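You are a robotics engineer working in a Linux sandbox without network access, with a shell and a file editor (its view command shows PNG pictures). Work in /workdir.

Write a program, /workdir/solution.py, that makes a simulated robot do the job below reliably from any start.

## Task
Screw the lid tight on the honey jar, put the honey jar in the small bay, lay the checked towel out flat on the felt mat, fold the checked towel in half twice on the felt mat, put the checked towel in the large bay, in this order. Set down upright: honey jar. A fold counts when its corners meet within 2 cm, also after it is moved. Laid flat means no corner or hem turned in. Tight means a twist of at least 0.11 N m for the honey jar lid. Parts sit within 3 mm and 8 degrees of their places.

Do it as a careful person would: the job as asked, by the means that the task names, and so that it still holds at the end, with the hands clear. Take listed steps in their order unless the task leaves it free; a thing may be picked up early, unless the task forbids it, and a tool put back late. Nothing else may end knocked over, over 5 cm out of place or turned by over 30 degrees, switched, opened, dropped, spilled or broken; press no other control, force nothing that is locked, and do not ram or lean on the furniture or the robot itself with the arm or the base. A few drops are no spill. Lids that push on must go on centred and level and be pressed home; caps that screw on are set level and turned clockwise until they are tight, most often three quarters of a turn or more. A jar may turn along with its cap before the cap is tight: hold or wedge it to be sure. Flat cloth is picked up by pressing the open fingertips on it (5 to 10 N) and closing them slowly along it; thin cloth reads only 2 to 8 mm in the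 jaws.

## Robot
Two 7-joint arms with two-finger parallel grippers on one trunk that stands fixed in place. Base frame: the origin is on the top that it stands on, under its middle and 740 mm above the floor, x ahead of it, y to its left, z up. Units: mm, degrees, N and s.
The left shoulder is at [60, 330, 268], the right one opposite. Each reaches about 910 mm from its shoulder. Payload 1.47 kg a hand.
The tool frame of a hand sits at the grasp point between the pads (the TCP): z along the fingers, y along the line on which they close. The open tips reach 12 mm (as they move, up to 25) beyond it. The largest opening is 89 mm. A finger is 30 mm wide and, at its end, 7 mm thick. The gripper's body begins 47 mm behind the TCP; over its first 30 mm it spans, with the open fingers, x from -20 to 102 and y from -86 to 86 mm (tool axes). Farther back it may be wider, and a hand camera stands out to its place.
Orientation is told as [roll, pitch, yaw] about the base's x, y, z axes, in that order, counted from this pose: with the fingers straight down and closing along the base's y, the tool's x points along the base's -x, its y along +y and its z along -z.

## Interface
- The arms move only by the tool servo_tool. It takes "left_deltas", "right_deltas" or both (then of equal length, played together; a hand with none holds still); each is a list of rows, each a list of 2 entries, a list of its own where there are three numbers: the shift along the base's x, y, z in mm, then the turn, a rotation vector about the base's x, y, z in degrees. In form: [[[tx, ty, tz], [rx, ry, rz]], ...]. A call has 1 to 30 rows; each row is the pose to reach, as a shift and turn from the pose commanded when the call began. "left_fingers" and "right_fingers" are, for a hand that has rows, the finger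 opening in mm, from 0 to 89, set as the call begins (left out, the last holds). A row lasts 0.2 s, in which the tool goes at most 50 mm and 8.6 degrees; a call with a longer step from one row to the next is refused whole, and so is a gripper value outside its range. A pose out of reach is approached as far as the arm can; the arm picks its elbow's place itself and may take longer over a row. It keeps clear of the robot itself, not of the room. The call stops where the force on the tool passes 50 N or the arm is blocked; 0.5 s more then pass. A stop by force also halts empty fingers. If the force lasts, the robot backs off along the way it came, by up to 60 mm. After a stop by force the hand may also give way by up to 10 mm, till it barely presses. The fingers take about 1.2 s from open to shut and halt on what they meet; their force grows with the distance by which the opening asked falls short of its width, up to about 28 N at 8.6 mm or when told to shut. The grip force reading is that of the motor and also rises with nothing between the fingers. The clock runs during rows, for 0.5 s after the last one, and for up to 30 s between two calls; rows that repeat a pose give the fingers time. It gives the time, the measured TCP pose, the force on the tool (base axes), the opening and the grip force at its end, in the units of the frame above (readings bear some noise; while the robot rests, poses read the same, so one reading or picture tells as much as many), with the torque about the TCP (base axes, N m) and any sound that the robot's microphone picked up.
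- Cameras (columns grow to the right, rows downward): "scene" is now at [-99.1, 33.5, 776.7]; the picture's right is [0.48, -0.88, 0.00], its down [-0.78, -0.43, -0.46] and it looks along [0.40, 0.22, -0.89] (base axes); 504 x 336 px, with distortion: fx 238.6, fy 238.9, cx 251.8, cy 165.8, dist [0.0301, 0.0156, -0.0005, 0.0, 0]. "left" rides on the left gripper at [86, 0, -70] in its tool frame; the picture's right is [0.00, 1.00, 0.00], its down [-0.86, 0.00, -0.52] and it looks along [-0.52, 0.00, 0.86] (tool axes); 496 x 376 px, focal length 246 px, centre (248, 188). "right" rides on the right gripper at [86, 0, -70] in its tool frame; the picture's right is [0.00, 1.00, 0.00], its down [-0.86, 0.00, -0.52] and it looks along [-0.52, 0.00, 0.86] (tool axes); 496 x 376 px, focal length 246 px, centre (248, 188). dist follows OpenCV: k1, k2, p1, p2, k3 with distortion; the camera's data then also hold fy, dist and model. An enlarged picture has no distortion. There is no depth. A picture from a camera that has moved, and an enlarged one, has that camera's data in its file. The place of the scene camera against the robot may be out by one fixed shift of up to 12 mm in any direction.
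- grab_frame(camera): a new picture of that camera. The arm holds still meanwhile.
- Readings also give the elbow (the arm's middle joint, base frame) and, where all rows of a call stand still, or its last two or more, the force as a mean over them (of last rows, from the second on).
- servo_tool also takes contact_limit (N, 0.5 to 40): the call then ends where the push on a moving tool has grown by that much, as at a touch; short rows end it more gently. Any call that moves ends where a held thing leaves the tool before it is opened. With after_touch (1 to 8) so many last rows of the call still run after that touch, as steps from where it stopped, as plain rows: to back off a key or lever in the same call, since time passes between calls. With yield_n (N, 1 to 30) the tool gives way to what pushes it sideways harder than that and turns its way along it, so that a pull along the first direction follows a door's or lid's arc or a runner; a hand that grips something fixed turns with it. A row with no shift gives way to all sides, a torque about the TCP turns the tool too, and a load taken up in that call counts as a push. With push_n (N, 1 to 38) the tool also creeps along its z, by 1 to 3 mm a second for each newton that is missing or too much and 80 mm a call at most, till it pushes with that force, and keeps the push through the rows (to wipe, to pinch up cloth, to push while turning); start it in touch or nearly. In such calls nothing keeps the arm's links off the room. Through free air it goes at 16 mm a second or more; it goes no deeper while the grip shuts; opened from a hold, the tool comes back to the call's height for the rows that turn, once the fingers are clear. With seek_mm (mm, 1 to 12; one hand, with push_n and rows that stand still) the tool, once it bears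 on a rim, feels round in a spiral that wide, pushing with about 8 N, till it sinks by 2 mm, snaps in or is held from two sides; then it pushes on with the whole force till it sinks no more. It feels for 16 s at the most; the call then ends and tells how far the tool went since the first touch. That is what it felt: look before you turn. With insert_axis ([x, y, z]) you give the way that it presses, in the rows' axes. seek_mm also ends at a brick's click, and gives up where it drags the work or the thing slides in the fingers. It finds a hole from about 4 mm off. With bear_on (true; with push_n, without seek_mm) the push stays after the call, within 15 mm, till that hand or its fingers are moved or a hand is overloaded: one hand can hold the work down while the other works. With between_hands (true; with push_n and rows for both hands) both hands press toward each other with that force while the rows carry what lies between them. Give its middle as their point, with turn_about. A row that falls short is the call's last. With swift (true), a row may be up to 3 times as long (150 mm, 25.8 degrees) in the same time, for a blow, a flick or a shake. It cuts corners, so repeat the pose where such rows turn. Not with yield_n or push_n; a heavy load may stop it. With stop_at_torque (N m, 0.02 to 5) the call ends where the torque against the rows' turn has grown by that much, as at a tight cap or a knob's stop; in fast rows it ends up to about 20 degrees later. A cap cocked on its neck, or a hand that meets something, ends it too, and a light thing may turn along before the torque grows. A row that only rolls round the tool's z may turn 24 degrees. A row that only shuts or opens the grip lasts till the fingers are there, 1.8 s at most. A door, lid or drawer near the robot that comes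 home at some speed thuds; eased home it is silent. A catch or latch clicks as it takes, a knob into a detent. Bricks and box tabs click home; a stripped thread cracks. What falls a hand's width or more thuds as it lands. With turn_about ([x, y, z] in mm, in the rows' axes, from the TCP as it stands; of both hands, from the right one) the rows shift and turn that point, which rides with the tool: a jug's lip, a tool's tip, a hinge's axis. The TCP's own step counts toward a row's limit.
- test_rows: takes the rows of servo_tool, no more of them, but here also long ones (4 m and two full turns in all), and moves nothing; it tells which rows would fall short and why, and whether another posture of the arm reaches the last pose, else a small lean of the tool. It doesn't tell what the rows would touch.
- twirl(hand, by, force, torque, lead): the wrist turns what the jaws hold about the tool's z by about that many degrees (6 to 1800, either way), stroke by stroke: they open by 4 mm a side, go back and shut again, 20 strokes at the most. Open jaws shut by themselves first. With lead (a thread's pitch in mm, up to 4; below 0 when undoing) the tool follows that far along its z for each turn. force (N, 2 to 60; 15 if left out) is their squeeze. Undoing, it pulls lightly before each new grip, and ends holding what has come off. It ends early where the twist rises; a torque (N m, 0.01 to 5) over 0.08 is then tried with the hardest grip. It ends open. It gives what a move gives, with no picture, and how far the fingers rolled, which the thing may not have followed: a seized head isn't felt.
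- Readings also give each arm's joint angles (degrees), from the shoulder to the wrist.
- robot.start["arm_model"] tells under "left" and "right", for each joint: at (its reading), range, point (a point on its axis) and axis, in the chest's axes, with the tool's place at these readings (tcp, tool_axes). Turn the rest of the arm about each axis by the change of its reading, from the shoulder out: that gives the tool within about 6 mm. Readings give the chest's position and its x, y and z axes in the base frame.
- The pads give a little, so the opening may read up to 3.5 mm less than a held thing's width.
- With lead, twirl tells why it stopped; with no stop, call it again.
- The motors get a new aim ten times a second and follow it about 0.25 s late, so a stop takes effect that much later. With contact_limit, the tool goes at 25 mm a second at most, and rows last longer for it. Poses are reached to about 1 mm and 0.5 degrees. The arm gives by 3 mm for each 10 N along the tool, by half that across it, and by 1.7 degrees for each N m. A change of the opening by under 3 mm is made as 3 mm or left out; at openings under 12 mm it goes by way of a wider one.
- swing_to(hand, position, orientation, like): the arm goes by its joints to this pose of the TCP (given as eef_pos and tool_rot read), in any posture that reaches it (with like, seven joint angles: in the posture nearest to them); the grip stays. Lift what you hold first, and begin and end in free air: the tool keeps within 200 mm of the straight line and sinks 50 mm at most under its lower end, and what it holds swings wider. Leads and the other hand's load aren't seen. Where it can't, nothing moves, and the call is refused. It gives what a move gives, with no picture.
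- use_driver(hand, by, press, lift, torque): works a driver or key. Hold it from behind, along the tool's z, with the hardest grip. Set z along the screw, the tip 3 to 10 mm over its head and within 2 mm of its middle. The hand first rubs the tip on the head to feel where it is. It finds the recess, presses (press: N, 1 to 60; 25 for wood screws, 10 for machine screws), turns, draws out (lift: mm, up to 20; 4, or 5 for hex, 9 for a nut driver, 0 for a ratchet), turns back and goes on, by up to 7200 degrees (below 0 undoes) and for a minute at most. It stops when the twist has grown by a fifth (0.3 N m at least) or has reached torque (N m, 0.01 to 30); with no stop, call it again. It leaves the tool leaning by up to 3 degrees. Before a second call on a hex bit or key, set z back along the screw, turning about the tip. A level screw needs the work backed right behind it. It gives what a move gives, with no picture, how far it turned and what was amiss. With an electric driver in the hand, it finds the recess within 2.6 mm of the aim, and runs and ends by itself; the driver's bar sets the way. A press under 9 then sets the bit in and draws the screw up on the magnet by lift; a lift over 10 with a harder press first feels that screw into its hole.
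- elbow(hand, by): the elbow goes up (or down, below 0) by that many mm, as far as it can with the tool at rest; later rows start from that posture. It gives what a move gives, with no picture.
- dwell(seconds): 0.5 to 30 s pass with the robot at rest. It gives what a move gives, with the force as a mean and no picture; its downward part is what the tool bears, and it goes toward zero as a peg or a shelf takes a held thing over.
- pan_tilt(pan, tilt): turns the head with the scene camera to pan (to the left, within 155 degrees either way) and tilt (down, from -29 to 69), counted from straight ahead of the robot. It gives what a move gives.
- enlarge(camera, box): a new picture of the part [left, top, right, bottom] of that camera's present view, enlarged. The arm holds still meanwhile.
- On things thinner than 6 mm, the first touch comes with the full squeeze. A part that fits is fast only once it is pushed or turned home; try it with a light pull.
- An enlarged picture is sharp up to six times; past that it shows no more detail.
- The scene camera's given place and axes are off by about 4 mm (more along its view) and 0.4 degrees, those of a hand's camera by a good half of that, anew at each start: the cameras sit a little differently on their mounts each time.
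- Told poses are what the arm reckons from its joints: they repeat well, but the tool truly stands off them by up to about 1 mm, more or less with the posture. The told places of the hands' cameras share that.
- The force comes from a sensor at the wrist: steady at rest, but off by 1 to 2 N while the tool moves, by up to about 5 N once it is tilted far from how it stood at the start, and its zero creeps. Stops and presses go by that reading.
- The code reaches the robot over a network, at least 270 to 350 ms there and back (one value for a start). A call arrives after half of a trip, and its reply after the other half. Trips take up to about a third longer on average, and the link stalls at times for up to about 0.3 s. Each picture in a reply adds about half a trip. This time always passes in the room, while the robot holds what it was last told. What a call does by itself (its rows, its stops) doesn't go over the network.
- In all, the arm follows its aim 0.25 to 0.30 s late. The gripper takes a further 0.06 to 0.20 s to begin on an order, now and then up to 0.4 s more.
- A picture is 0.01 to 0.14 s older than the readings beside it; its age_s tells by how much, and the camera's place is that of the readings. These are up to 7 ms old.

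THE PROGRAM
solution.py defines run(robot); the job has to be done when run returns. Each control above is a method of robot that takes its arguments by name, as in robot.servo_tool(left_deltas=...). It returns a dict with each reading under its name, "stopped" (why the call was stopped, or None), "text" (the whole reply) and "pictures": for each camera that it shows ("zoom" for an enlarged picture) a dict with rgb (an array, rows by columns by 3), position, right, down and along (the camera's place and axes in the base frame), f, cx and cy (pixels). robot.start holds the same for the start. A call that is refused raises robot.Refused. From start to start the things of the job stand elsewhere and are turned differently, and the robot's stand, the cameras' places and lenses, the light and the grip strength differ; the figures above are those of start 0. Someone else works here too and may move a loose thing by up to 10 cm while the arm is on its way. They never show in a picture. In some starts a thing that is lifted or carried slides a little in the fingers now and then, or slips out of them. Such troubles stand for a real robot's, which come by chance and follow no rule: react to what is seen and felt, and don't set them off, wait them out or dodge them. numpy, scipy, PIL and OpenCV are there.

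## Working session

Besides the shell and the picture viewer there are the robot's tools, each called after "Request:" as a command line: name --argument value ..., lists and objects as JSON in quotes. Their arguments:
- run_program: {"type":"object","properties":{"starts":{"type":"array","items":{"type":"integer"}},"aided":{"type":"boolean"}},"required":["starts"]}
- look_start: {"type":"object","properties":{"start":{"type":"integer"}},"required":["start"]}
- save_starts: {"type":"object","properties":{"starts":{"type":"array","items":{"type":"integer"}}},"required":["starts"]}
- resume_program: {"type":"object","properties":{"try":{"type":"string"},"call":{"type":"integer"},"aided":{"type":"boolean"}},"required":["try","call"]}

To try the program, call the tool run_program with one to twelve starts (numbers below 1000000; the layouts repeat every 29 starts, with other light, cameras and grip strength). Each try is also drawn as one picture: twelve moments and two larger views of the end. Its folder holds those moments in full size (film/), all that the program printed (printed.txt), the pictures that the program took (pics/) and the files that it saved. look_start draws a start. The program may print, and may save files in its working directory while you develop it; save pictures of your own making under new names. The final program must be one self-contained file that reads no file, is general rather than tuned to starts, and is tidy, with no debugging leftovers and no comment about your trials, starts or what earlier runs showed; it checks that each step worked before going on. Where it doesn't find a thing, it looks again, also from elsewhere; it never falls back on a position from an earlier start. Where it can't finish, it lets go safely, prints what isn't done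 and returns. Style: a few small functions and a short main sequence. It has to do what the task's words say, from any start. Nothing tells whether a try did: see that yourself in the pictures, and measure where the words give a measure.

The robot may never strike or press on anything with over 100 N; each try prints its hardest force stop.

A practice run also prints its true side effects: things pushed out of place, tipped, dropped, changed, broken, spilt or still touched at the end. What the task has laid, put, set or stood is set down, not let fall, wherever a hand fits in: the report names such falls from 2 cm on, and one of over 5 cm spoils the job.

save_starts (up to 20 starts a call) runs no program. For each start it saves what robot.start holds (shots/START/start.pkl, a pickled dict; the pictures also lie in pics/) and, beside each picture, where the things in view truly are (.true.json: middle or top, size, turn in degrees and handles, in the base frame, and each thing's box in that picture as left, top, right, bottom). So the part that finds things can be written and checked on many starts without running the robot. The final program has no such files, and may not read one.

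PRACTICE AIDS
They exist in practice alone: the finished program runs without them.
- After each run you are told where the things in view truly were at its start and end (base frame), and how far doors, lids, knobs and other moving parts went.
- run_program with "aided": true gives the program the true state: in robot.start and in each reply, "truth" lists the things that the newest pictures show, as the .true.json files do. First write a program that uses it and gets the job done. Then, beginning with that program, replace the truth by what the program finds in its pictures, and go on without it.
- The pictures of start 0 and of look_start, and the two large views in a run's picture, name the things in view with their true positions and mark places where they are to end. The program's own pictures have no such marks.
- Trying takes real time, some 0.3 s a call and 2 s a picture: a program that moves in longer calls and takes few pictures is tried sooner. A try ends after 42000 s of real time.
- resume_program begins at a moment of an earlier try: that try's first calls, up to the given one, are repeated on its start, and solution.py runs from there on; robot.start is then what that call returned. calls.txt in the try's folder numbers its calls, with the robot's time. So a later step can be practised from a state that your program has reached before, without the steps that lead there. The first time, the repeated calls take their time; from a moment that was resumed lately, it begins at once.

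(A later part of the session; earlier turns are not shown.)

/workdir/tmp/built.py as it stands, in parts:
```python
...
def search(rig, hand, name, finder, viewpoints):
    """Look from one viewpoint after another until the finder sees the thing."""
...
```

```bash
cd /workdir; cat src/e_towel.py; cat solution.py; cat dev.py; cat tmp/lg.sh; nproc; free -g
```

```text
# ---------------------------------------------------------------- the towel

PINCH_OPENING, PINCH_INSET, PINCH_FORCE = 40, 28, 7
EDGE_INSET = PINCH_INSET / np.sqrt(2)
LANE = 320
AHEAD, LEFTWARD = np.eye(2)
VARIANT = {}


def see_towel(rig, hand, mat, tray):
    """The outline of the whole towel, seen from high above the mat."""
    shifts = [(115, -40, 410, 180), (150, -150, 430, 170), (60, 60, 410, 200)]
    finder = lambda picture: find_towel(picture, tray, mat.at(0, -100), 550)
    return search(rig, hand, "towel", finder, np.add(shifts, [*mat.centre, 0, 0]))


def locate_tip(rig, hand, tray, near, toward):
    """Hover by the towel's furthest point that way until it is seen close to the hand."""
    for attempt in range(5):
        out = direction(bearing(hand, near))
        spot = near + out * max(0, 270 - radius(hand, near))
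        outline = find_towel(look(rig, hand, spot - 20 * out, 200 + 40 * attempt), tray, near, 170)
        if outline is not None:
            tip, inward = tip_of(outline, toward)
            if np.linalg.norm(tip - near) < 45:
                return tip, inward
            near = tip
    raise Trouble("no corner of the towel was found")


def holding(hand, point, yaw, pinched=None):
    """A pose with the finger ends at the point; near the table both ends are equally high."""
    pose = reach(hand, np.add(point, [0, 0, FINGER_REACH]), yaw, across(direction(yaw)) if point[2] < 80 else None)
    return tips_at(pose, point[:2], point[2], pinched)


def tips(rig, hand):
    pose = rig.pose(hand)
    return pose[:3] + tip_offset(pose, rig.pinched[hand])


def pinch(rig, hand, xy, inward, about=None, layers=1, inset=None):
    """Press the open fingertips on the cloth and close them, so that a ridge along `inward` rises between them."""
    yaw = yaw_along(inward, bearing(hand, xy) + 180 if about is None else about)
    low = holding(hand, [*xy, MAT_TOP + 1.5 + 1.5 * layers], yaw)
    rig.pinched[hand] = touching_point(low)
    rig.go(hand, placed(low, z=low[2] + 70), fingers=PINCH_OPENING)
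    rig.go(hand, low, step=25)
    rig.grip([hand], PINCH_OPENING, rows=2, push_n=PINCH_FORCE)
    rig.grip([hand], 0, rows=3, push_n=PINCH_FORCE)
    rig.go(hand, placed(rig.pose(hand), z=low[2] + 10))
    check_pinch(rig, hand)


def check_pinch(rig, hand):
    if rig.width(hand) < 0.7:
        raise Trouble(f"the towel is not in the {hand} hand")


def pinch_tip(rig, hand, tray, near, toward):
    """Find the towel's furthest point that way and take hold of it; tell where it lay."""
    for attempt in range(3):
        near, inward = locate_tip(rig, hand, tray, near, toward)
        try:
            pinch(rig, hand, near + (PINCH_INSET + 4 * attempt) * inward, inward)
            return near
        except Trouble:
            rig.grip([hand], PINCH_OPENING)
    raise Trouble("the towel's corner could not be pinched")


def carry(rig, ways, inward=None, **options):
    """Take the finger ends of each hand through its points, turning the ridge they hold toward `inward`."""
    poses = {}
    for hand, points in ways.items():
        corners = np.array([tips(rig, hand), *points], float)
        along = np.linspace(0, len(points), 3 * len(points) + 1)[1:]
        path = np.stack([np.interp(along, range(len(corners)), column) for column in corners.T], -1)
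        yaw = rig.pose(hand)[5]
        turn = yaw_along(inward[hand], yaw) - yaw if inward else 0
        poses[hand] = [holding(hand, point, yaw + turn * share, rig.pinched[hand])
                       for point, share in zip(path, along / len(points))]
    stopped = rig.move(poses, **options)
    for hand in ways:
        check_pinch(rig, hand)
    return stopped


def carry_edge(rig, middles, span, inward=None, **options):
    """Carry the cloth with the hands side by side, the point between them passing through the middles."""
    ways = {hand: [np.add(middle, [0, SIDE[hand] * span / 2, 0]) for middle in middles] for hand in HANDS}
    return carry(rig, ways, inward and {hand: [inward[0], -SIDE[hand] * inward[1]] for hand in HANDS}, **options)


def stretch(rig, most):
    """Draw the hands apart until the cloth between them is taut, and tell how far apart they got."""
    gap = lambda: np.linalg.norm(tips(rig, "left") - tips(rig, "right"))
    more = np.array([0, (most - gap()) / 2, 0, 0, 0, 0])
    rig.move({hand: [rig.pose(hand) + SIDE[hand] * more] for hand in HANDS}, contact_limit=2.5, may_stop=True)
    print("span", gap())
    return gap()


def release(rig, hands):
    rig.grip(hands, PINCH_OPENING + 6, rows=3)
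    rig.move({hand: [placed(rig.pose(hand), z=rig.pose(hand)[2] + 45)] for hand in hands}, step=25)
    for hand in hands:
        withdraw(rig, hand)


def drop_end(rig, hand):
    carry(rig, {hand: [[*tips(rig, hand)[:2], 20]]})
    release(rig, [hand])


def trail_and_change_hands(rig, hand, tray):
    """Let the towel hang from one hand, draw it out along the table, and pinch its tail with the other."""
    side = SIDE[hand]
    carry(rig, {hand: [[LANE, tips(rig, hand)[1] * 0.5, 300], [LANE, -150 * side, 560]]}, {hand: LEFTWARD}, rest=3)
    carry(rig, {hand: [[LANE, 260 * side, 130], [LANE, 350 * side, 85]]})
    pinch_tip(rig, OTHER[hand], tray, np.array([LANE, -130.0 * side]), -side * LEFTWARD)


def hold_diagonal(rig, mat, tray):
    """End with two opposite corners in the hands: the tail of a hanging cloth is always a corner."""
    park(rig, "right")
    outline = see_towel(rig, "left", mat, tray)
    handy = outline[np.linalg.norm(outline - SHOULDER["left"][:2], axis=1) > 200]
    point = handy[np.argmax(np.linalg.norm(handy - outline.mean(0), axis=1))]
    pinch_tip(rig, "left", tray, point, unit(point - outline.mean(0)))
    trail_and_change_hands(rig, "left", tray)
    drop_end(rig, "left")
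    park(rig, "left")
    trail_and_change_hands(rig, "right", tray)
    carry_edge(rig, [[LANE + 60, 0, 310]], 400, (0, 1))
    return stretch(rig, 505)


def hold_long_edge(rig, mat, tray, span):
    """Lay the towel down by its diagonal, so that both other corners show, and swap to one of them."""
    far = mat.at(MAT_SIZE[0] / 2, 0)[0]
    carry_edge(rig, [[far + 80, 0, 310], [far + 80, 0, 130]], span - 15)
    carry_edge(rig, [[far - 180, 0, 90]], span - 15, step=30)
    drop_end(rig, "right")
    pinch_tip(rig, "right", tray, np.array([far - 20, -100]), direction(-30))
    if VARIANT.get("steep"):
        left = tips(rig, "left")
        carry(rig, {"left": [[LANE, 130, 40]], "right": [[LANE + 20, 0, 385]]}, rest=3)
    carry_edge(rig, [[LANE, 0, 330]], 340, (-1, 1))
    return stretch(rig, 435)


def lay_outward(rig, mat, span):
    """Draw the hanging towel out over the table, so that its free edge ends smooth and near the robot."""
    far = mat.at(MAT_SIZE[0] / 2, 0)[0]
    carry_edge(rig, [[200, 0, 320]], span, (-1, 1), rest=2)
    carry_edge(rig, [[far, 0, 90], [far + 80, 0, 25]], span, step=30)
    release(rig, HANDS)
    return {hand: np.array([far - 195, SIDE[hand] * TOWEL_SIZE[1] / 2]) for hand in HANDS}


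def lay_inward(rig, mat, tray, corners):
    """Take the near corners and draw the towel in over the table's edge until it lies on the mat."""
    for hand in HANDS:
        corners[hand] = pinch_tip(rig, hand, tray, corners[hand], SIDE[hand] * LEFTWARD - AHEAD)
    span = min(np.linalg.norm(tips(rig, "left") - tips(rig, "right")), TOWEL_SIZE[1] - 2 * EDGE_INSET + 4)
    far, middle = mat.at(MAT_SIZE[0] / 2, TOWEL_SIZE[1] / 2 - MAT_SIZE[1] / 2 + 10)
    near = far - 8 - TOWEL_SIZE[0] + EDGE_INSET
    carry_edge(rig, [[far - 40, middle / 2, 320], [far + 70, middle, 320], [far + 70, middle, 70]], span, (1, 1))
    carry_edge(rig, [[near + 60, middle, 35], [near, middle, MAT_TOP + VARIANT.get("flat_z", 2)]], span, step=25)
    release(rig, HANDS)


def corners_of(outline):
    """The outline's corners by (far or near, left or right)."""
    return {(ahead, left): tip_of(outline, np.array([ahead, left]))[0] for ahead in (1, -1) for left in (1, -1)}


def spread(rig, mat, tray):
    span = hold_diagonal(rig, mat, tray)
    span = hold_long_edge(rig, mat, tray, span)
    lay_inward(rig, mat, tray, lay_outward(rig, mat, span - 8))
    park(rig, "right")
    outline = see_towel(rig, "left", mat, tray)
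    box = Box(outline)
    print("flat", box.centre, box.size, cv2.contourArea(np.float32(outline)) / box.size.prod())
    if not box.measures(TOWEL_SIZE, 30):
        raise Trouble("the towel does not lie flat")
    return corners_of(outline)


def fold_path(start, end, height):
    shares = np.linspace(0, np.pi, 7)[1:]
    rise = 0.45 * np.linalg.norm(end - start)
    return [[*(start + (end - start) * (1 - np.cos(a)) / 2), MAT_TOP + rise * np.sin(a) ** 1.3 + height * a / np.pi]
            for a in shares]


def fold_lengthwise(rig, mat, tray, corners):
    """Lay the near corners on the far ones."""
    ways = {}
    for hand in HANDS:
        side = SIDE[hand]
        tip = pinch_tip(rig, hand, tray, corners[-1, side], side * LEFTWARD - AHEAD)
        start, ahead = tips(rig, hand)[:2], unit(corners[1, side] - corners[-1, side])
        end = start + corners[1, side] - corners[-1, side] - 2 * ((start - tip) @ ahead) * ahead
        ways[hand] = fold_path(start, end, VARIANT.get("fold_z", 12))
    turn = VARIANT.get("fold_turn", 0)
    carry(rig, ways, {hand: direction(SIDE[hand] * (-45 - turn)) for hand in HANDS}, step=25)
    release(rig, HANDS)
    park(rig, "right")
    outline = see_towel(rig, "left", mat, tray)
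    print("strip", Box(outline).centre, Box(outline).size)
    return Box(outline)


def fold_across(rig, mat, tray, strip):
    """Lay the strip's right end on its left end."""
    inset = strip.size[1] / 2 - 26
    start, end = strip.at(VARIANT.get("end_x", 0), -inset), strip.at(VARIANT.get("end_x", 0), inset)
    travel(rig, "left", reach("left", [*start, CLEAR_HEIGHT], bearing("left", start) + 180))
    pinch(rig, "left", start, strip.axes[VARIANT.get("ridge", 1)], about=VARIANT.get("about", 130), layers=2)
    path = fold_path(start, end, VARIANT.get("fold_z", 12) + 6)
    pose, lean = rig.pose("left"), VARIANT.get("lean", 0)
    poses = [tips_at(pose + [0, 0, 0, -lean * (n + 1) / len(path), 0, 0], point[:2], point[2], rig.pinched['left']) for n, point in enumerate(path)]
    rig.go("left", *poses, step=25)
    release(rig, ["left"])
    packet = Box(see_towel(rig, "left", mat, tray))
    print("packet", packet.centre, packet.size)
    return packet


def stow_towel(rig, tray, packet):
    """Lift the folded towel by its open end and lay it in the large bay."""
    start = packet.at(VARIANT.get("end_x", 0), packet.size[1] / 2 - 30)
    travel(rig, "left", reach("left", [*start, CLEAR_HEIGHT], 230))
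    pinch(rig, "left", start, packet.axes[1], about=270, layers=4)
    length = packet.size[1]
    carry(rig, {"left": [[*packet.at(0, 0), 150], [*packet.at(0, -length / 4), length + 50]]}, step=25)
    carry(rig, {"left": [[*tray.at(LARGE_BAY + 60, -60), length + 50], [*tray.at(LARGE_BAY - length / 2 + 10, 0), length + 20]]},
          {"left": direction(195)}, step=30, rest=2)
    carry(rig, {"left": [[*tray.at(LARGE_BAY - length / 2 + 35, 0), length - 30], [*tray.at(LARGE_BAY + length / 2 - 55, 0), 60],
                         [*tray.at(LARGE_BAY + length / 2 - 30, 0), TRAY_FLOOR + 8]]}, {"left": tray.axes[0]}, step=20)
    release(rig, ["left"])
    look(rig, "left", tray.at(LARGE_BAY + 60, 0), 260, 180)
import sys,os,traceback;sys.path.insert(0,'/workdir')
import dev, numpy as np
def run(robot):
    M=dev.load();spy=dev.Spy(robot);rig=M.Rig(spy);s=int(os.getcwd().split('start')[-1])
    M.print=lambda *a:(print(*a),spy.log('>>>',*a))
    M.VARIANT.update(steep=s%2,fold_turn=[0,85,45][s%3],fold_z=[12,25][s//2%2],flat_z=[2,8][s//6%2],ridge=[1,1,0][s//2%3],lean=[0,50,0][s//2%3],about=[90,90,180][s//2%3])
    M.print(M.VARIANT)
    try:
        mat,tray=M.survey(rig)
        jar=M.close_jar(rig,mat)
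        tray=M.stow_jar(rig,tray,jar)
        corners=M.spread(rig,mat,tray)
        strip=M.fold_lengthwise(rig,mat,tray,corners)
        packet=M.fold_across(rig,mat,tray,strip)
        M.stow_towel(rig,tray,packet)
    except M.Trouble as t:
        M.print('TROUBLE',t,[f.name for f in traceback.extract_tb(t.__traceback__)][1:])
"""development harness: builds the program from src/ and logs every call"""
import sys, glob, time, json, numpy as np, cv2, os
np.set_printoptions(precision=1,suppress=True,linewidth=200)
def build(files=None):
    files=files or sorted(glob.glob('/workdir/src/*.py'))
    return '\n\n'.join(open(f).read().strip('\n')+'\n' for f in files)
def load():
    import types
    src=build();open('built.py','w').write(src)
    m=types.ModuleType('built');exec(compile(src,os.path.abspath('built.py'),'exec'),m.__dict__);return m
class Spy:
    def __init__(s,robot):
        s.r=robot;s.start=robot.start;s.Refused=robot.Refused;s.f=open('log.txt','w');s.n=0;s.t0=time.time();s.truth={};s.last={}
        s.note(robot.start);s.s=dict(robot.start)
    def note(s,o):
        for t in o.get('truth',[]): s.truth[t['name']]=t
    def log(s,*a): print(*a,file=s.f,flush=True)
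    def __getattr__(s,name):
        def f(**k):
            s.n+=1
            fr=sys._getframe(1);who=[]
            while fr and len(who)<2:
                if fr.f_code.co_name not in('call','move','go','grip','swing','picture','f','<lambda>'):who.append(fr.f_code.co_name)
                fr=fr.f_back
            try:o=getattr(s.r,name)(**k)
            except s.Refused as e:
                s.log(s.n,name,who,'REFUSED',e,{a:b for a,b in k.items() if 'deltas' not in a});raise
            s.note(o);s.s.update(o)
            hs=[h for h in('left','right') if h+'_deltas' in k or k.get('hand')==h]
            opt=' '.join(f'{a}={b}' for a,b in k.items() if a not in('left_deltas','right_deltas','position','orientation','like','hand'))
            s.log(f"#{s.n} t={s.s.get('time',0):.1f} r={time.time()-s.t0:.0f} {name} {'<'.join(who)} {opt}")
            if name!='test_rows':
              for h in hs:
                g=lambda n:np.array(o[h+'_'+n])
                s.log(f"      {h[0]} {g('eef_pos')} {g('tool_rot').round().astype(int)} F{g('force')} T{o[h+'_ft_torque']} w={o[h+'_gripper_width']}/{o[h+'_grasp_force']} el{g('elbow').round().astype(int)} j7={int(g('joint angles')[6])}")
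            for l in o['text'].split('\n'):
                if not l.startswith(('time','left_','right_','chest','head pan','taken','left joints','right joints','stops so')) and 'f, cx' not in l and 'changed by as much' not in l: s.log('      !',l)
            for n,t in s.truth.items():
                if n=='checked towel': d=f"{np.array(t['own_corners']).astype(int).tolist()} open={t['lies_open']} top={t['top_z']:.0f}"
                else: d=f"{np.array(t.get('centre',t.get('top'))).astype(int).tolist()} yaw={t['yaw']:.0f} tilt={t.get('tilt')}"
                if s.last.get(n)!=d and n!='candle': s.log('      *',n,d)
                s.last[n]=d
            for c,p in o.get('pictures',{}).items():
                os.makedirs('my',exist_ok=True)
                cv2.imwrite(f'my/{s.n:03d}_{c}.png',p['rgb'][...,::-1])
                json.dump({**{a:(b.tolist() if hasattr(b,'tolist') else b) for a,b in p.items() if a!='rgb'},'truth':s.truth,'who':who,'state':{a:b for a,b in s.s.items() if a.startswith(('left_','right_'))}},open(f'my/{s.n:03d}_{c}.json','w'))
            return o
        return f
#!/bin/bash
# lg.sh run start from to : compact log
awk -v a=$3 -v b=$4 '/^#/{n=substr($1,2)+0} n>=a&&n<=b' /workdir/runs/$1_start$2/log.txt | grep -v "bay\|felt mat\|gift tray\|candle" | sed -E 's/ el\[[^]]*\]//; s/ T\[[^]]*\]//; s/ r=[0-9]+//; s/servo_tool //; s/checked towel //; s/; the commanded.*//; s/_fingers//g; s/, /,/g' | tr -s ' ' | tr '\n' ' ' | sed 's/#/\n#/g'; echo
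2
               total        used        free      shared  buff/cache   available
Mem:               3           0           3           0           0           3
Swap:              0           0           0
```

```bash
cd /workdir; cat mont.py; cat vis.py; ls runs; ls runs/015_start22 runs/015_start22/my | head -80; tmp/lg.sh 015 22 122 199 | cut -c1-330
```

```text
import sys
from PIL import Image, ImageDraw
def mont(files,out,cols=3,scale=1.0):
    ims=[Image.open(f).convert('RGB') for f in files]
    ims=[im.resize((int(im.width*scale),int(im.height*scale)),Image.LANCZOS) if scale!=1 else im for im in ims]
    W=max(i.width for i in ims);H=max(i.height for i in ims)
    rows=(len(ims)+cols-1)//cols
    m=Image.new('RGB',(W*cols,H*rows))
    d=ImageDraw.Draw(m)
    for i,im in enumerate(ims):
        m.paste(im,((i%cols)*W,(i//cols)*H))
        t='/'.join(files[i].split('/')[-3:]).replace('/pics','')
        d.rectangle([(i%cols)*W,(i//cols)*H,(i%cols)*W+6*len(t)+4,(i//cols)*H+12],fill=(0,0,0))
        d.text(((i%cols)*W+2,(i//cols)*H),t,fill=(255,255,0))
    m.save(out)
if __name__=='__main__':
    mont(sys.argv[4:],sys.argv[1],int(sys.argv[2]),float(sys.argv[3]))
import numpy as np, cv2, json, pickle
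def load(f):
    d=json.load(open(f.replace('.png','.json')))
    p={k:(np.array(v) if isinstance(v,list) else v) for k,v in d.items()}
    p['rgb']=cv2.imread(f)[...,::-1].copy();return p
def project(pic,P):
    d=np.asarray(P,float)-pic['position']
    z=np.maximum(d@pic['along'],1e-3);x=d@pic['right']/z;y=d@pic['down']/z
    if 'dist' in pic:
        k1,k2,p1,p2,k3=pic['dist'];r=x*x+y*y;s=1+r*(k1+r*(k2+r*k3))
        x,y=x*s+2*p1*x*y+p2*(r+2*x*x),y*s+p1*(r+2*y*y)+2*p2*x*y
    return np.stack([x*pic['f']+pic['cx'],y*pic.get('fy',pic['f'])+pic['cy']],-1)
def top(pic,z=3,x=(0,600),y=(-500,850),s=1.):
    X,Y=np.meshgrid(np.arange(x[1],x[0],-s),np.arange(y[1],y[0],-s),indexing='ij')
    uv=(project(pic,np.stack([X,Y,np.full_like(X,z)],-1))-0.5).astype(np.float32)
    return cv2.remap(pic['rgb'],uv[...,0],uv[...,1],cv2.INTER_LINEAR),X,Y
002_start1
004_start0
005_start3
006_start0
007_start0
008_start0
009_start0
010_start1
010_start16
010_start23
010_start3
011_start0
012_start0
013_start0
013_start29
014_start0
014_start1
014_start10
014_start11
014_start2
014_start3
014_start4
014_start5
014_start6
014_start7
014_start8
014_start9
015_start0
015_start1
015_start16
015_start2
015_start22
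015_start3
015_start4
015_start5
015_start6
015_start7
015_start8
015_start9
runs/015_start22:
built.py
calls.txt
film
film.png
log.txt
my
pics
printed.txt
solution.py

runs/015_start22/my:
003_left.json
003_left.png
005_left.json
005_left.png
008_right.json
008_right.png
010_right.json
010_right.png
012_right.json
012_right.png
023_right.json
023_right.png
029_right.json
029_right.png
036_right.json
036_right.png
069_left.json
069_left.png
071_left.json
071_left.png
084_left.json
084_left.png
086_left.json
086_left.png
088_left.json
088_left.png
097_right.json
097_right.png
099_right.json
099_right.png
114_left.json
114_left.png
116_left.json
116_left.png
132_right.json
132_right.png
141_right.json
141_right.png
157_left.json
157_left.png
166_left.json
166_left.png
175_left.json
175_left.png
183_right.json
183_right.png
199_left.json
199_left.png

#122 t=242.4 carry<carry_edge   l [379.8 199.9 335.4] [ 0 0 -90] F[-0.4 -0.2 -0.2] w=3.1/22.3 j7=110  r [ 380.2 -200.1 334. ] [ 0 0 -90] F[-0.4 0.2 0.1] w=3.1/2.1 j7=-63  * [[379,227,313],[349,-94,42],[381,-232,318],[381,125,85]] open=0.24 top=336 
#123 t=245.4 stretch<hold_diagonal contact_limit=2.5  l [380.1 252.2 335.2] [ 0 0 -90] F[-0.6 -0.5 -0.1] w=3.1/21.6 j7=105  r [ 380. -252.9 333.6] [ 0 0 -90] F[-0.2 1. 0. ] w=3.1/2.6 j7=-68  * [[380,279,313],[369,-83,71],[381,-285,318],[383,108,105]] open=0.15 top=335 >>> span 505.1882553457648 
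#124 t=248.8 carry<carry_edge   l [598.9 244.9 154.6] [ 0 0 -90] F[-0.6 0. -0.1] w=3.1/22.2 j7=97  r [ 598.2 -245.7 154.4] [ 0 0 -90] F[-0.4 0.6 0. ] w=3.1/2.2 j7=-87  * [[598,271,132],[570,-87,-113],[600,-278,139],[637,100,-46]] open=0.18 top=155 
#125 t=251.6 carry<carry_edge   l [338.1 245.5 113.4] [ 0 0 -90] F[-0.3 -0.1 0. ] w=3.1/22.5 j7=107  r [ 338.7 -244.5 115.3] [ 0 0 -90] F[-0.1 0.6 0.2] w=3.1/2.6 j7=-64  * [[338,272,91],[542,-83,1],[340,-276,99],[502,109,4]] open=0.43 top=114 
#126 t=253.1 carry<drop_end   r [ 338.4 -244.7 44.6] [ 0 0 -90] F[-0.3 0.4 0.4] w=3.1/1.9 j7=-66  * [[338,272,91],[540,-83,1],[340,-277,29],[502,109,4]] open=0.44 top=114 
#127 t=255.2 release<drop_end right=46  r [ 338. -244.6 44.5] [ 0 0 -90] F[-0.1 0.3 0.3] w=46.5/0.0 j7=-66  * [[338,272,91],[539,-81,1],[351,-275,4],[503,110,4]] open=0.45 top=114 
#128 t=256.4 release<drop_end   r [ 338.4 -244.9 89.8] [ 0 0 -90] F[-0.3 0.4 0.1] w=46.5/0.0 j7=-64 
#129 t=257.7 withdraw<release   r [ 338.4 -244.7 140.1] [ 0 0 -90] F[-0.1 0.5 0.2] w=46.5/0.1 j7=-64 
#130 t=260.2 swing_to travel<look   r [ 481.2 -109.2 200.2] [ 0 0 -152] F[-0.5 0.3 0.1] w=46.5/0.1 j7=0  * [[338,273,91],[539,-81,1],[351,-275,4],[503,110,4]] open=0.45 top=114 
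#131 t=262.1 travel<look right=89  r [ 481.2 -109. 200. ] [ 0 0 -152] F[-0.5 0.2 0.4] w=88.8/0.0 j7=0  * [[338,272,91],[539,-81,1],[351,-275,4],[503,110,4]] open=0.45 top=114 
#132 t=262.1 grab_frame look<locate_tip camera=right 
#133 t=264.9 pinch<pinch_tip right=40  r [511.3 -75.6 101. ] [ 0 0 166] F[-0.3 0.4 0.5] w=40.3/0.0 j7=42 
#134 t=266.4 pinch<pinch_tip   r [511.1 -75.8 29.7] [ 0 0 166] F[0. 0.4 0.5] w=40.3/0.0 j7=42 
#135 t=267.7 pinch<pinch_tip push_n=7 right=40  r [510.9 -75.6 26.3] [ 0 0 166] F[-0.6 0.2 3.1] w=40.3/0.1 j7=42  * [[338,272,91],[540,-81,1],[351,-275,4],[503,110,4]] open=0.45 top=114 
#136 t=270.8 pinch<pinch_tip push_n=7 right=0  r [512.5 -74.3 26.3] [ 0 0 166] F[-0.9 -0.6 8.5] w=0.0/18.2 j7=42  * [[338,272,91],[547,-78,1],[371,-270,1],[503,110,4]] open=0.44 top=114 
#137 t=272.0 pinch<pinch_tip   r [510.1 -75.6 35.6] [ 0 0 166] F[-0.2 0.3 0.2] w=0.0/17.7 j7=42  * [[338,272,91],[553,-69,1],[371,-270,1],[503,110,4]] open=0.45 top=114 
#138 t=273.7 pinch_tip<hold_long_edge right=40  r [510.3 -75.5 35.7] [ 0 0 166] F[0.1 0.4 0. ] w=40.0/0.0 j7=42 
#139 t=275.2 withdraw<travel   r [509.6 -76.7 139.8] [ 0 0 166] F[-0.1 0.2 -0.2] w=40.0/0.0 j7=42 
#140 t=277.3 travel<look right=89  r [522. -89.9 201.1] [ 0 0 -152] F[-0.2 0.3 0.2] w=88.8/0.1 j7=0 
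#141 t=277.3 grab_frame look<locate_tip camera=right 
#142 t=280.1 pinch<pinch_tip right=40  r [519.7 -65. 99.5] [ 0 0 171] F[0.2 0.2 0.3] w=40.3/0.0 j7=38 
#143 t=281.6 pinch<pinch_tip   r [521.5 -64.8 31.4] [ 0 0 172] F[-0.2 0.5 0.5] w=40.3/0.0 j7=37 
#144 t=282.8 pinch<pinch_tip push_n=7 right=40  r [521.3 -64.9 26. ] [ 0 0 172] F[-0.6 -0.1 2.8] w=40.3/0.5 j7=37 
#145 t=289.1 pinch<pinch_tip push_n=7 right=0  r [522.4 -63.3 26.7] [ 0 0 172] F[-0.3 -0.1 6.9] w=2.8/4.5 j7=38  * [[338,272,91],[550,-60,14],[392,-266,2],[503,110,4]] open=0.43 top=114 
#146 t=290.2 pinch<pinch_tip   r [520.8 -64.3 36.2] [ 0 0 172] F[-0.3 0.5 -0.1] w=2.8/4.1 j7=38  * [[338,272,91],[548,-60,24],[397,-265,1],[503,110,4]] open=0.43 top=114 
#147 t=293.0 carry<carry_edge   l [319.2 169.4 355.2] [ 0 0 -135] F[-0.5 0. -0.2] w=3.1/21.4 j7=77  r [ 320.2 -170.8 354.7] [ 0 0 135] F[-0.1 0.5 -0.4] w=2.8/4.5 j7=75  * [[338,189,333],[345,-184,344],[284,-228,71],[316,212,106]] open=0.21 top=355 
#148 t=295.2 stretch<hold_long_edge contact_limit=2.5  l [319.6 192.8 354.9] [ 0 0 -135] F[-0.2 -1.5 0. ] w=3.1/22.3 j7=75  r [ 320. -193. 354.6] [ 0 0 135] F[ 0.2 1.6 -0.1] w=2.8/4.5 j7=73  * [[338,212,332],[345,-206,343],[348,-200,49],[319,232,106]] open=0.15 top=355 >>> span 385.64893122834536 
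#149 t=297.2 carry<carry_edge   l [203.7 184.7 343.8] [ -13 0 -136] F[-0.5 -0.4 0.2] w=3.1/22.4 j7=84  r [ 204.5 -185.6 344. ] [ 13 0 135] F[0.1 0.5 0.1] w=2.8/3.6 j7=82  * [[219,208,322],[227,-200,331],[233,-210,41],[213,234,100]] open=0.16 top=343 
#150 t=302.3 carry<carry_edge   l [598.8 188.6 50. ] [ 0 0 -135] F[-0.5 -0.2 0.2] w=3.1/21.4 j7=54  r [ 598. -188.7 49.3] [ 0 0 135] F[-0.1 0.5 0. ] w=2.8/4.5 j7=57  * [[618,207,27],[622,-202,38],[318,-238,3],[357,178,4]] open=0.82 top=50 
#151 t=304.6 release<lay_outward left=46 right=46  l [598.5 188.8 49.8] [ 0 0 -135] F[-0.6 0. 0.2] w=45.6/0.0 j7=54  r [ 597.8 -188.8 49.3] [ 0 0 135] F[-0.3 0.3 0.1] w=45.9/0.1 j7=57  * [[608,206,-26],[575,-207,-61],[318,-238,3],[357,178,4]] open=0.8 top=30 
#152 t=305.9 release<lay_outward   l [597.9 189.1 94.8] [ 0 0 -135] F[-0.6 0.1 -0.1] w=45.6/0.0 j7=55  r [ 598. -188.4 94.5] [ 0 0 135] F[-0.2 0.4 -0.2] w=45.9/0.0 j7=57  * [[608,206,-26],[581,-208,-60],[318,-238,3],[357,178,4]] open=0.8 top=30 
#153 t=307.1 withdraw<release   l [598.2 189.5 140. ] [ 0 0 -135] F[-0.4 0. 0. ] w=45.6/0.0 j7=56  * [[608,206,-26],[582,-208,-60],[318,-238,3],[357,178,4]] open=0.8 top=30 
#154 t=308.6 withdraw<release   r [ 597.9 -188.9 140.3] [ 0 0 135] F[0. 0.2 0.2] w=45.9/0.0 j7=58 
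#155 t=310.8 swing_to travel<look   l [304.6 232.8 199.9] [ 0 -7 158] F[-0.6 0.1 0.3] w=45.6/0.0 j7=0 
#156 t=312.6 travel<look left=89  l [305. 232.7 199.9] [ 0 -7 158] F[-0.4 0. 0.4] w=88.8/0.1 j7=0 
#157 t=312.6 grab_frame look<locate_tip camera=left 
#158 t=314.8 pinch<pinch_tip left=40  l [345. 166.1 100.2] [ 0 0 144] F[-0.6 0. 0.2] w=40.3/0.2 j7=-7 
#159 t=316.3 pinch<pinch_tip   l [344.7 166.7 30. ] [ 0 0 144] F[-0.5 -0.2 0.4] w=40.3/0.1 j7=-6  * [[608,206,-26],[581,-208,-60],[318,-238,3],[357,179,4]] open=0.8 top=30 
#160 t=318.2 pinch<pinch_tip push_n=7 left=40  l [345.2 166.7 28.5] [ 0 0 144] F[-3.2 1.6 8.5] w=40.9/1.3 j7=-6  * [[608,206,-26],[582,-208,-60],[318,-238,3],[357,179,4]] open=0.8 top=30 
#161 t=324.5 pinch<pinch_tip push_n=7 left=0  l [346.8 165.9 29.6] [ 0 1 144] F[0.4 2.9 8.6] w=1.1/1.5 j7=-7  * [[603,204,-35],[583,-208,-60],[316,-234,4],[350,173,3]] open=0.81 top=25 
#162 t=325.7 pinch<pinch_tip   l [344.1 166.6 37.2] [ 0 0 144] F[-0.6 0.1 0.1] w=0.3/0.0 j7=-7  ! stopped in row 1 (left hand): the held thing left the tool  * [[603,204,-35],[583,-208,-60],[316,-234,4],[347,176,4]] open=0.82 top=24 
#163 t=327.6 pinch_tip<lay_inward left=40  l [344.3 166.7 37.3] [ 0 0 144] F[-0.6 0.1 0. ] w=39.5/0.0 j7=-7 
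#164 t=329.1 withdraw<travel   l [343.7 167.8 140.1] [ 0 1 144] F[-0.4 -0.1 0.2] w=39.5/0.0 j7=-8 
#165 t=330.9 travel<look left=89  l [304.5 192.7 199.9] [ 0 -1 151] F[-0.4 -0.1 0.1] w=88.8/0.0 j7=-2 
#166 t=330.9 grab_frame look<locate_tip camera=left 
#167 t=333.1 pinch<pinch_tip left=40  l [340.7 162.3 101.1] [ 0 0 149] F[-0.2 0.1 0.2] w=39.5/0.1 j7=-2 
#168 t=334.6 pinch<pinch_tip   l [338.9 162.9 29.5] [ 0 0 149] F[-0.4 0.4 1.4] w=39.5/0.3 j7=0 
#169 t=335.9 pinch<pinch_tip push_n=7 left=40  l [339.3 162.9 28.6] [ 0 0 149] F[-3.5 2.1 10.9] w=40.3/1.9 j7=0  * [[603,204,-35],[583,-208,-60],[316,-234,4],[347,176,3]] open=0.82 top=24 
#170 t=338.2 pinch<pinch_tip push_n=7 left=0  l [340.2 162.2 29.3] [ 0 0 149] F[-0.3 0.8 7. ] w=0.0/16.0 j7=0  * [[590,226,-44],[583,-210,-60],[317,-235,4],[342,166,3]] open=0.81 top=23 
#171 t=339.5 pinch<pinch_tip   l [338.5 162.8 37.1] [ 0 0 149] F[-0.5 0.1 0.2] w=0.0/16.2 j7=0  ! stopped in row 1 (left hand): the held thing left the tool  * [[590,226,-44],[583,-210,-60],[317,-235,4],[342,166,4]] open=0.82 top=23 
#172 t=341.4 pinch_tip<lay_inward left=40  l [338.7 162.8 37.1] [ 0 0 149] F[-0.5 0. 0.1] w=40.0/0.1 j7=0 
#173 t=342.9 withdraw<travel   l [338.2 163.4 140.2] [ 0 0 149] F[-0.5 0.2 0.3] w=40.0/0.0 j7=-2 
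#174 t=344.7 travel<look left=89  l [295.5 188.8 199.5] [ 0 -2 149] F[-0.4 0. 0.2] w=88.5/0.2 j7=-2 
#175 t=344.7 grab_frame look<locate_tip camera=left 
#176 t=347.2 pinch<pinch_tip left=40  l [353.9 168. 100.4] [ 0 0 120] F[-0.5 0.2 0.1] w=40.0/0.0 j7=-31 
#177 t=348.7 pinch<pinch_tip   l [354.6 168.1 30.4] [ 0 0 120] F[-0.6 0.1 0.5] w=40.0/0.0 j7=-31 
#178 t=349.9 pinch<pinch_tip push_n=7 left=40  l [354.9 167.7 28.5] [ 0 0 120] F[-3.2 1.9 9.5] w=40.3/1.6 j7=-31 
#179 t=356.2 pinch<pinch_tip push_n=7 left=0  l [357.2 167.1 30.1] [ 0 0 120] F[1.2 0.4 5.9] w=2.8/5.5 j7=-31  * [[588,237,-27],[584,-210,-60],[316,-234,3],[354,173,3]] open=0.82 top=24 
#180 t=357.3 pinch<pinch_tip   l [354.2 167.8 36.5] [ 0 0 120] F[-0.7 0.1 0. ] w=2.5/4.5 j7=-31  * [[593,238,-19],[584,-210,-60],[316,-234,3],[352,173,4]] open=0.82 top=26 
#181 t=359.5 swing_to travel<look   r [ 305.2 -232.8 200.2] [ 0 -7 -158] F[-0.1 0.1 0.2] w=45.9/0.1 j7=0  * [[592,238,-19],[584,-210,-60],[316,-234,3],[352,173,4]] open=0.82 top=26 
#182 t=361.5 travel<look right=89  r [ 305.3 -232.7 200. ] [ 0 -7 -158] F[-0.1 0.3 0. ] w=88.8/0.1 j7=0  * [[592,238,-20],[584,-210,-60],[316,-234,3],[352,173,4]] open=0.82 top=26 
#183 t=361.5 grab_frame look<locate_tip camera=right 
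#184 t=363.9 pinch<pinch_tip right=40  r [ 334. -210.1 101.2] [ 0 0 -131] F[0. 0.2 0.2] w=40.0/0.2 j7=-24 
#185 t=365.5 pinch<pinch_tip   r [ 334.6 -211.3 30.1] [ 0 0 -130] F[-0.1 0.1 0.1] w=40.0/0.1 j7=-25 
#186 t=366.8 pinch<pinch_tip push_n=7 right=40  r [ 335.3 -211.2 26.1] [ 0 0 -130] F[-0.3 -0.1 2.7] w=40.0/0.3 j7=-25  * [[592,238,-20],[583,-210,-60],[317,-234,4],[352,173,4]] open=0.82 top=26 
#187 t=369.9 pinch<pinch_tip push_n=7 right=0  r [ 335.8 -209.9 26.4] [ 0 0 -130] F[-0.3 0.7 6.7] w=2.5/22.2 j7=-24  * [[592,238,-20],[578,-218,-48],[317,-233,13],[352,173,4]] open=0.78 top=28 
#188 t=371.0 pinch<pinch_tip   r [ 334.4 -211.5 37.4] [ 0 0 -130] F[-0.1 0.2 -0.2] w=2.5/21.9 j7=-24  * [[592,238,-20],[579,-217,-49],[316,-234,24],[352,173,4]] open=0.78 top=27 
#189 t=376.9 carry<carry_edge   l [588.1 408.8 95. ] [ 0 0 135] F[-0.6 0. 0.1] w=2.5/4.7 j7=-60  r [589.1 29.6 94.9] [ 0 0 -135] F[-0.3 0.3 -0.2] w=2.5/21.8 j7=-10  * [[596,459,-188],[626,13,-203],[569,9,81],[582,435,45]] open=0.14 top=81 
#190 t=381.5 carry<carry_edge   l [236.5 403.4 39.4] [ 0 -21 135] F[-0.1 -0.6 1.1] w=2.5/4.5 j7=-30  r [229.5 29.7 35.5] [ 0 0 -135] F[ 0.4 0.6 -0.1] w=2.5/22.3 j7=22  * [[473,486,7],[529,34,3],[209,9,22],[230,434,17]] open=0.83 top=33 
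#191 t=384.4 release<lay_inward left=46 right=46  l [236.6 403.4 39.5] [ 0 -21 135] F[-0.7 -0.1 0.7] w=45.9/0.1 j7=-30  r [229.9 29.8 34.4] [ 0 0 -135] F[0.1 0.1 0. ] w=45.6/0.1 j7=22  * [[473,486,8],[529,34,3],[211,8,15],[232,437,4]] open=0.84 top=29 
#192 t=385.7 release<lay_inward   l [236.6 403.4 83.5] [ 0 -21 135] F[-0.9 -0.1 0.5] w=45.9/0.0 j7=-35  r [229.2 29. 79.6] [ 0 0 -135] F[-0.4 0.3 -0.6] w=45.6/0.1 j7=19 
#193 t=387.0 withdraw<release   l [251.9 388.4 141. ] [ 0 -21 135] F[-0.8 -0.2 0.5] w=45.9/0.1 j7=-36 
#194 t=388.2 withdraw<release   r [229.7 29.2 139.3] [ 0 0 -135] F[-0.1 0.3 -0.2] w=45.6/0.1 j7=18 
#195 t=391.2 swing_to travel<park   r [ 339.5 -580.2 250.3] [ 0 0 138] F[-0.5 0. -0.1] w=45.6/0.1 j7=0 
#196 t=393.1 travel<park right=89  r [ 340. -580.1 249.6] [ 0 0 138] F[-0.4 0.2 -0.1] w=88.8/0.1 j7=0 
#197 t=395.5 swing_to travel<look   l [428.6 219. 410.2] [ 0 0 -180] F[-0.6 0. 0.2] w=45.9/0.3 j7=16 
#198 t=397.4 travel<look left=89  l [428.5 219.4 409.9] [ 0 0 -180] F[-0.6 0. 0.2] w=88.8/0.1 j7=16 
#199 t=397.4 grab_frame look<search camera=left >>> flat [349.3 247.4] [339.1 462. ] 0.8245319972071697 >>> TROUBLE the towel does not lie flat ['spread'] 
```

```bash
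cd /workdir; ls shots/0; python3 mont.py tmp/m.png 4 0.8 $(for s in 0 1 2 3 4 5 6 7 8 9 16 22; do ls runs/015_start$s/my/*left.png | head -1; done)
```

```text
pics
start.pkl
```

View /workdir/tmp/m.png

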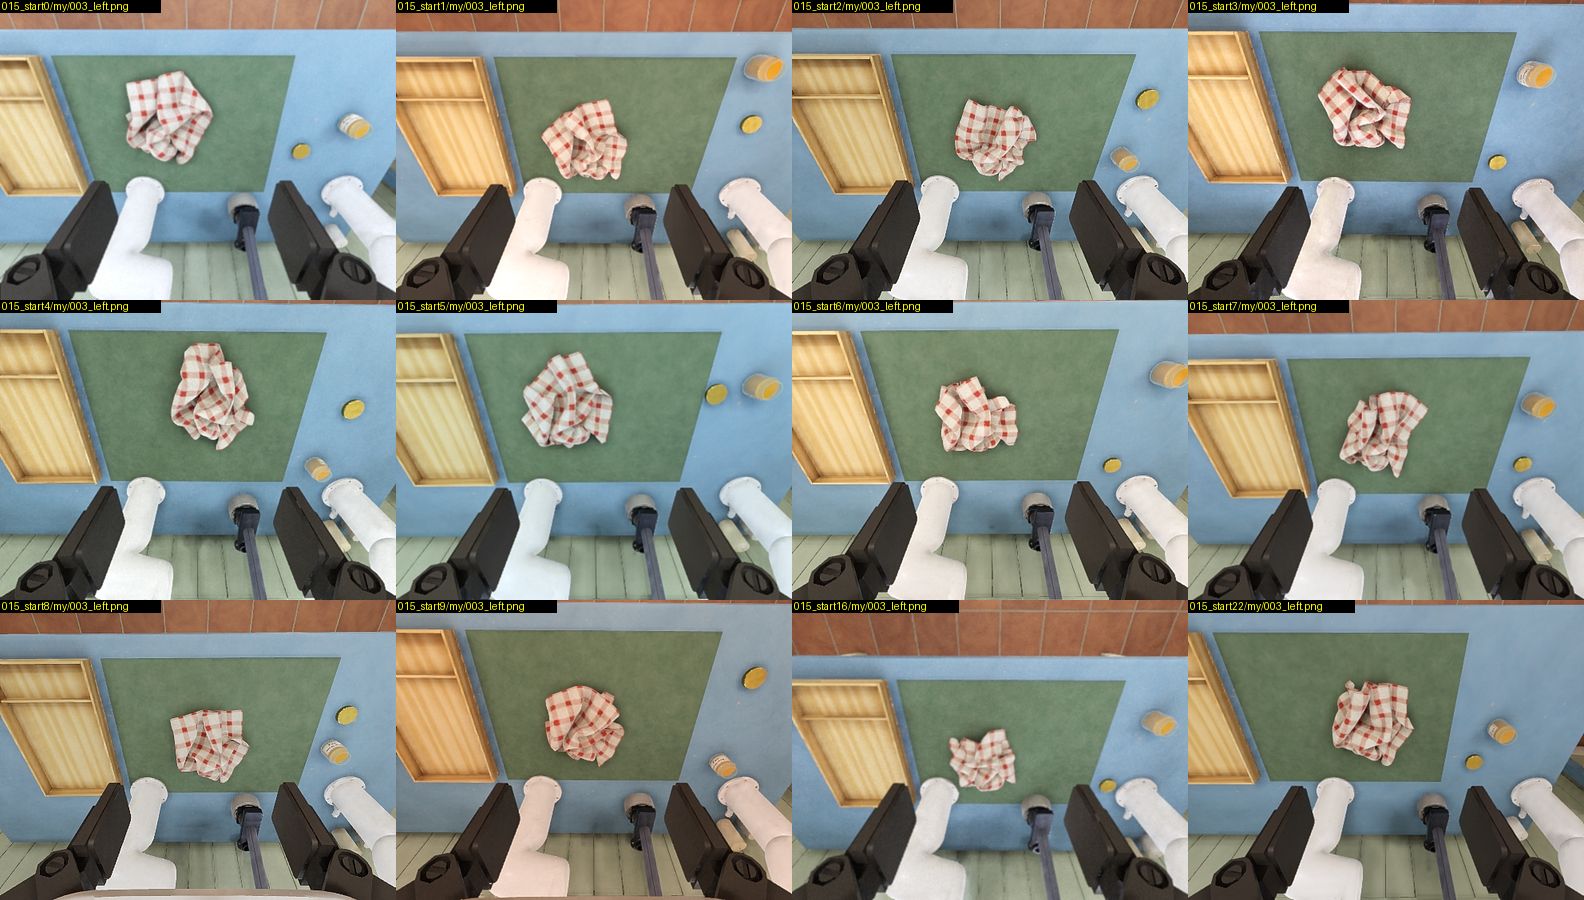

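```bash
cd /workdir; for d in runs/*; do [ -f $d/log.txt ] || continue; python3 - $d <<'E'
import sys,re
d=sys.argv[1];n=0;t=0;best=(0,0,0);r=0
for l in open(d+'/log.txt'):
    m=re.match(r'#(\d+) t=([\d.]+) r=(\d+)',l)
    if m:n,t,r=int(m[1]),float(m[2]),int(m[3])
    m=re.search(r'open=([\d.]+)',l)
    if m and float(m[1])>=best[0]:best=(float(m[1]),n,t,r)
if best[0]>0.5:print(d,best,'end',n,t,r)
E
done; for d in runs/00[4-9]* runs/01[0-3]*; do echo $d $(wc -l < $d/calls.txt) $(tail -1 $d/calls.txt | cut -c1-80) $(grep -o "lies_open[^,]*" -r $d/printed.txt | sort | tail -1); done; python3 -c "import mujoco" ; which gcc g++ cc; python3 -c "import numba"
```

```text
runs/015_start16 (0.8, 145, 293.3, 2023) end 167 341.7 2436
runs/015_start22 (0.84, 191, 384.4, 2639) end 199 397.4 2673
runs/015_start6 (0.51, 136, 285.2, 1913) end 150 301.4 1973
runs/004_start0 10 10 9.0 s test_rows lies_open': 0.28}
runs/005_start3 12 12 14.7 s grab_frame
runs/006_start0 2 2 4.2 s swing_to
runs/007_start0 78 78 38.3 s grab_frame
runs/008_start0 17 17 27.8 s grab_frame
runs/009_start0 17 17 25.7 s grab_frame
runs/010_start1 19 19 41.3 s enlarge
runs/010_start16 19 19 41.0 s enlarge
runs/010_start23 19 19 42.6 s enlarge
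runs/010_start3 19 19 39.3 s enlarge
runs/011_start0 21 21 33.9 s grab_frame
runs/012_start0 19 19 56.3 s servo_tool
runs/013_start0 31 31 56.6 s servo_tool
runs/013_start29 31 31 56.2 s servo_toolwhich: no gcc in (/usr/local/sbin:/usr/local/bin:/usr/sbin:/usr/bin:/sbin:/bin)
which: no g++ in (/usr/local/sbin:/usr/local/bin:/usr/sbin:/usr/bin:/sbin:/bin)
which: no cc in (/usr/local/sbin:/usr/local/bin:/usr/sbin:/usr/bin:/sbin:/bin)
Traceback (most recent call last):
  File "<string>", line 1, in <module>
    import numba
ModuleNotFoundError: No module named 'numba'
```

```bash
cd /workdir; python3 mont.py tmp/m.png 3 1.0 runs/015_start22/my/{132,141,157,175,183,199}*.png; grep -h -A1 "push_n=7 .*fingers=0" runs/015_start*/log.txt | grep -o "w=[0-9./]*" | tr '\n' ' '
```

```text
w=10.9/25.3 w=7.3/23.9 w=4.0/6.4 w=0.3/0.9 w=2.6/12.0 w=2.0/3.5 w=2.6/6.9 w=3.1/5.2 w=3.1/2.6 w=3.1/22.1 w=0.0/18.2 w=2.8/4.5 w=1.1/1.5 w=0.0/16.0 w=2.8/5.5 w=2.5/22.2 w=2.8/21.7 w=2.5/22.2 w=4.0/6.7 w=0.0/22.8 w=0.0/19.6 w=1.7/27.9 w=3.3/6.6 w=2.2/10.9 w=4.1/27.6 w=1.1/1.5 w=2.2/7.5 w=3.6/10.7 
```

View /workdir/tmp/m.png

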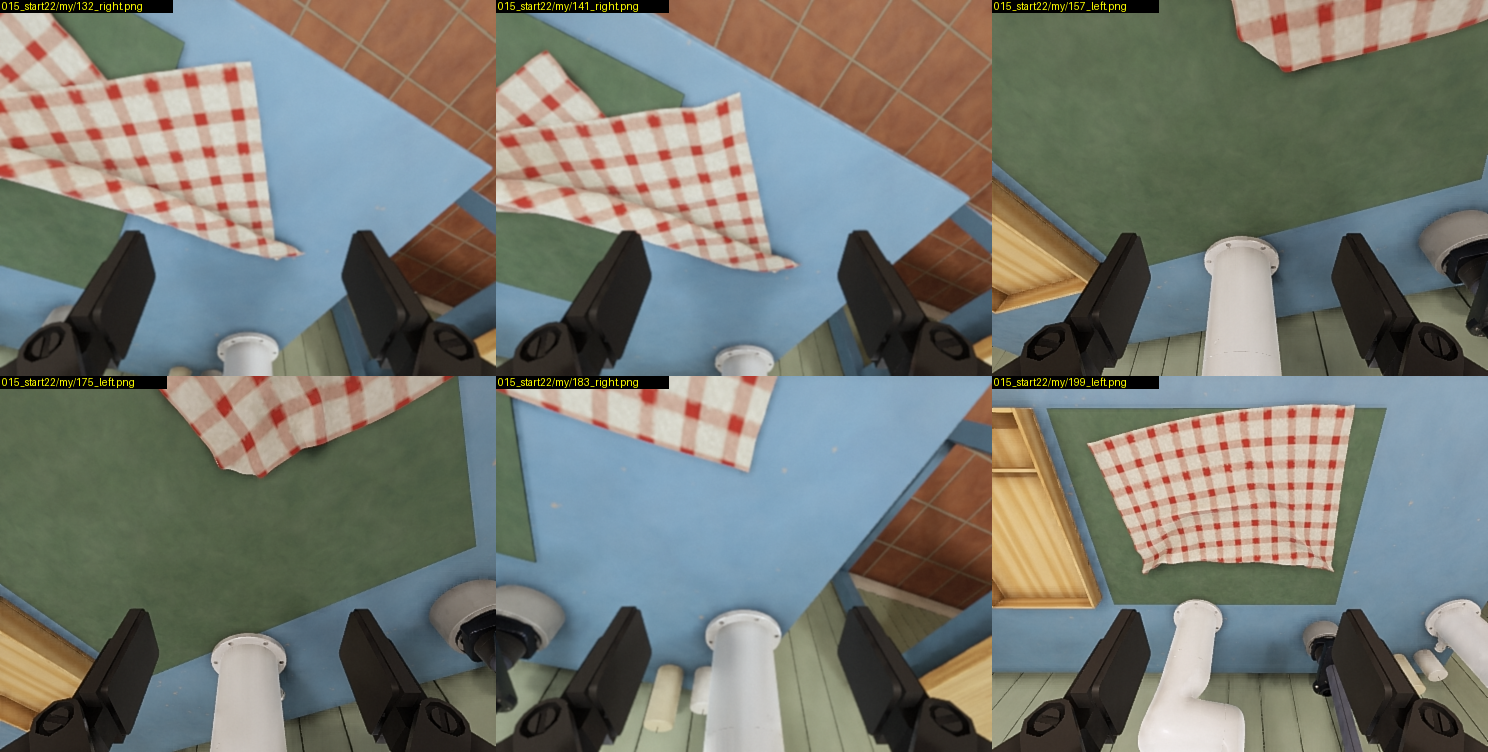

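```bash
cd /workdir; for s in 0 1 2 4 7 9; do echo start $s $(grep TROUBLE runs/015_start$s/printed.txt); ls runs/015_start$s/my/*right.png | wc -l; done; python3 mont.py tmp/m.png 4 0.8 $(ls runs/015_start2/my/*right.png | head -4) $(ls runs/015_start4/my/*right.png | head -4) $(ls runs/015_start9/my/*right.png | head -4) $(ls runs/015_start7/my/*right.png | head -4)
```

```text
start 0 TROUBLE the lid is not in the right hand ['close_jar', 'run_lid_down', 'grasp', 'check_holds']
7
start 1 TROUBLE stopped in row 4 (left hand): the held thing left the tool; the commanded pose is now the measured one ['stow_jar', 'go', 'move']
4
start 2 TROUBLE the jar with its lid was not found ['close_jar', 'put_lid_on', 'search_table', 'search']
4
start 4 TROUBLE the jar with its lid was not found ['close_jar', 'put_lid_on', 'search_table', 'search']
4
start 7 TROUBLE the jar was not where it had been ['close_jar', 'put_lid_on', 'aim_lid']
4
start 9 TROUBLE the jar with its lid was not found ['close_jar', 'put_lid_on', 'search_table', 'search']
4
```

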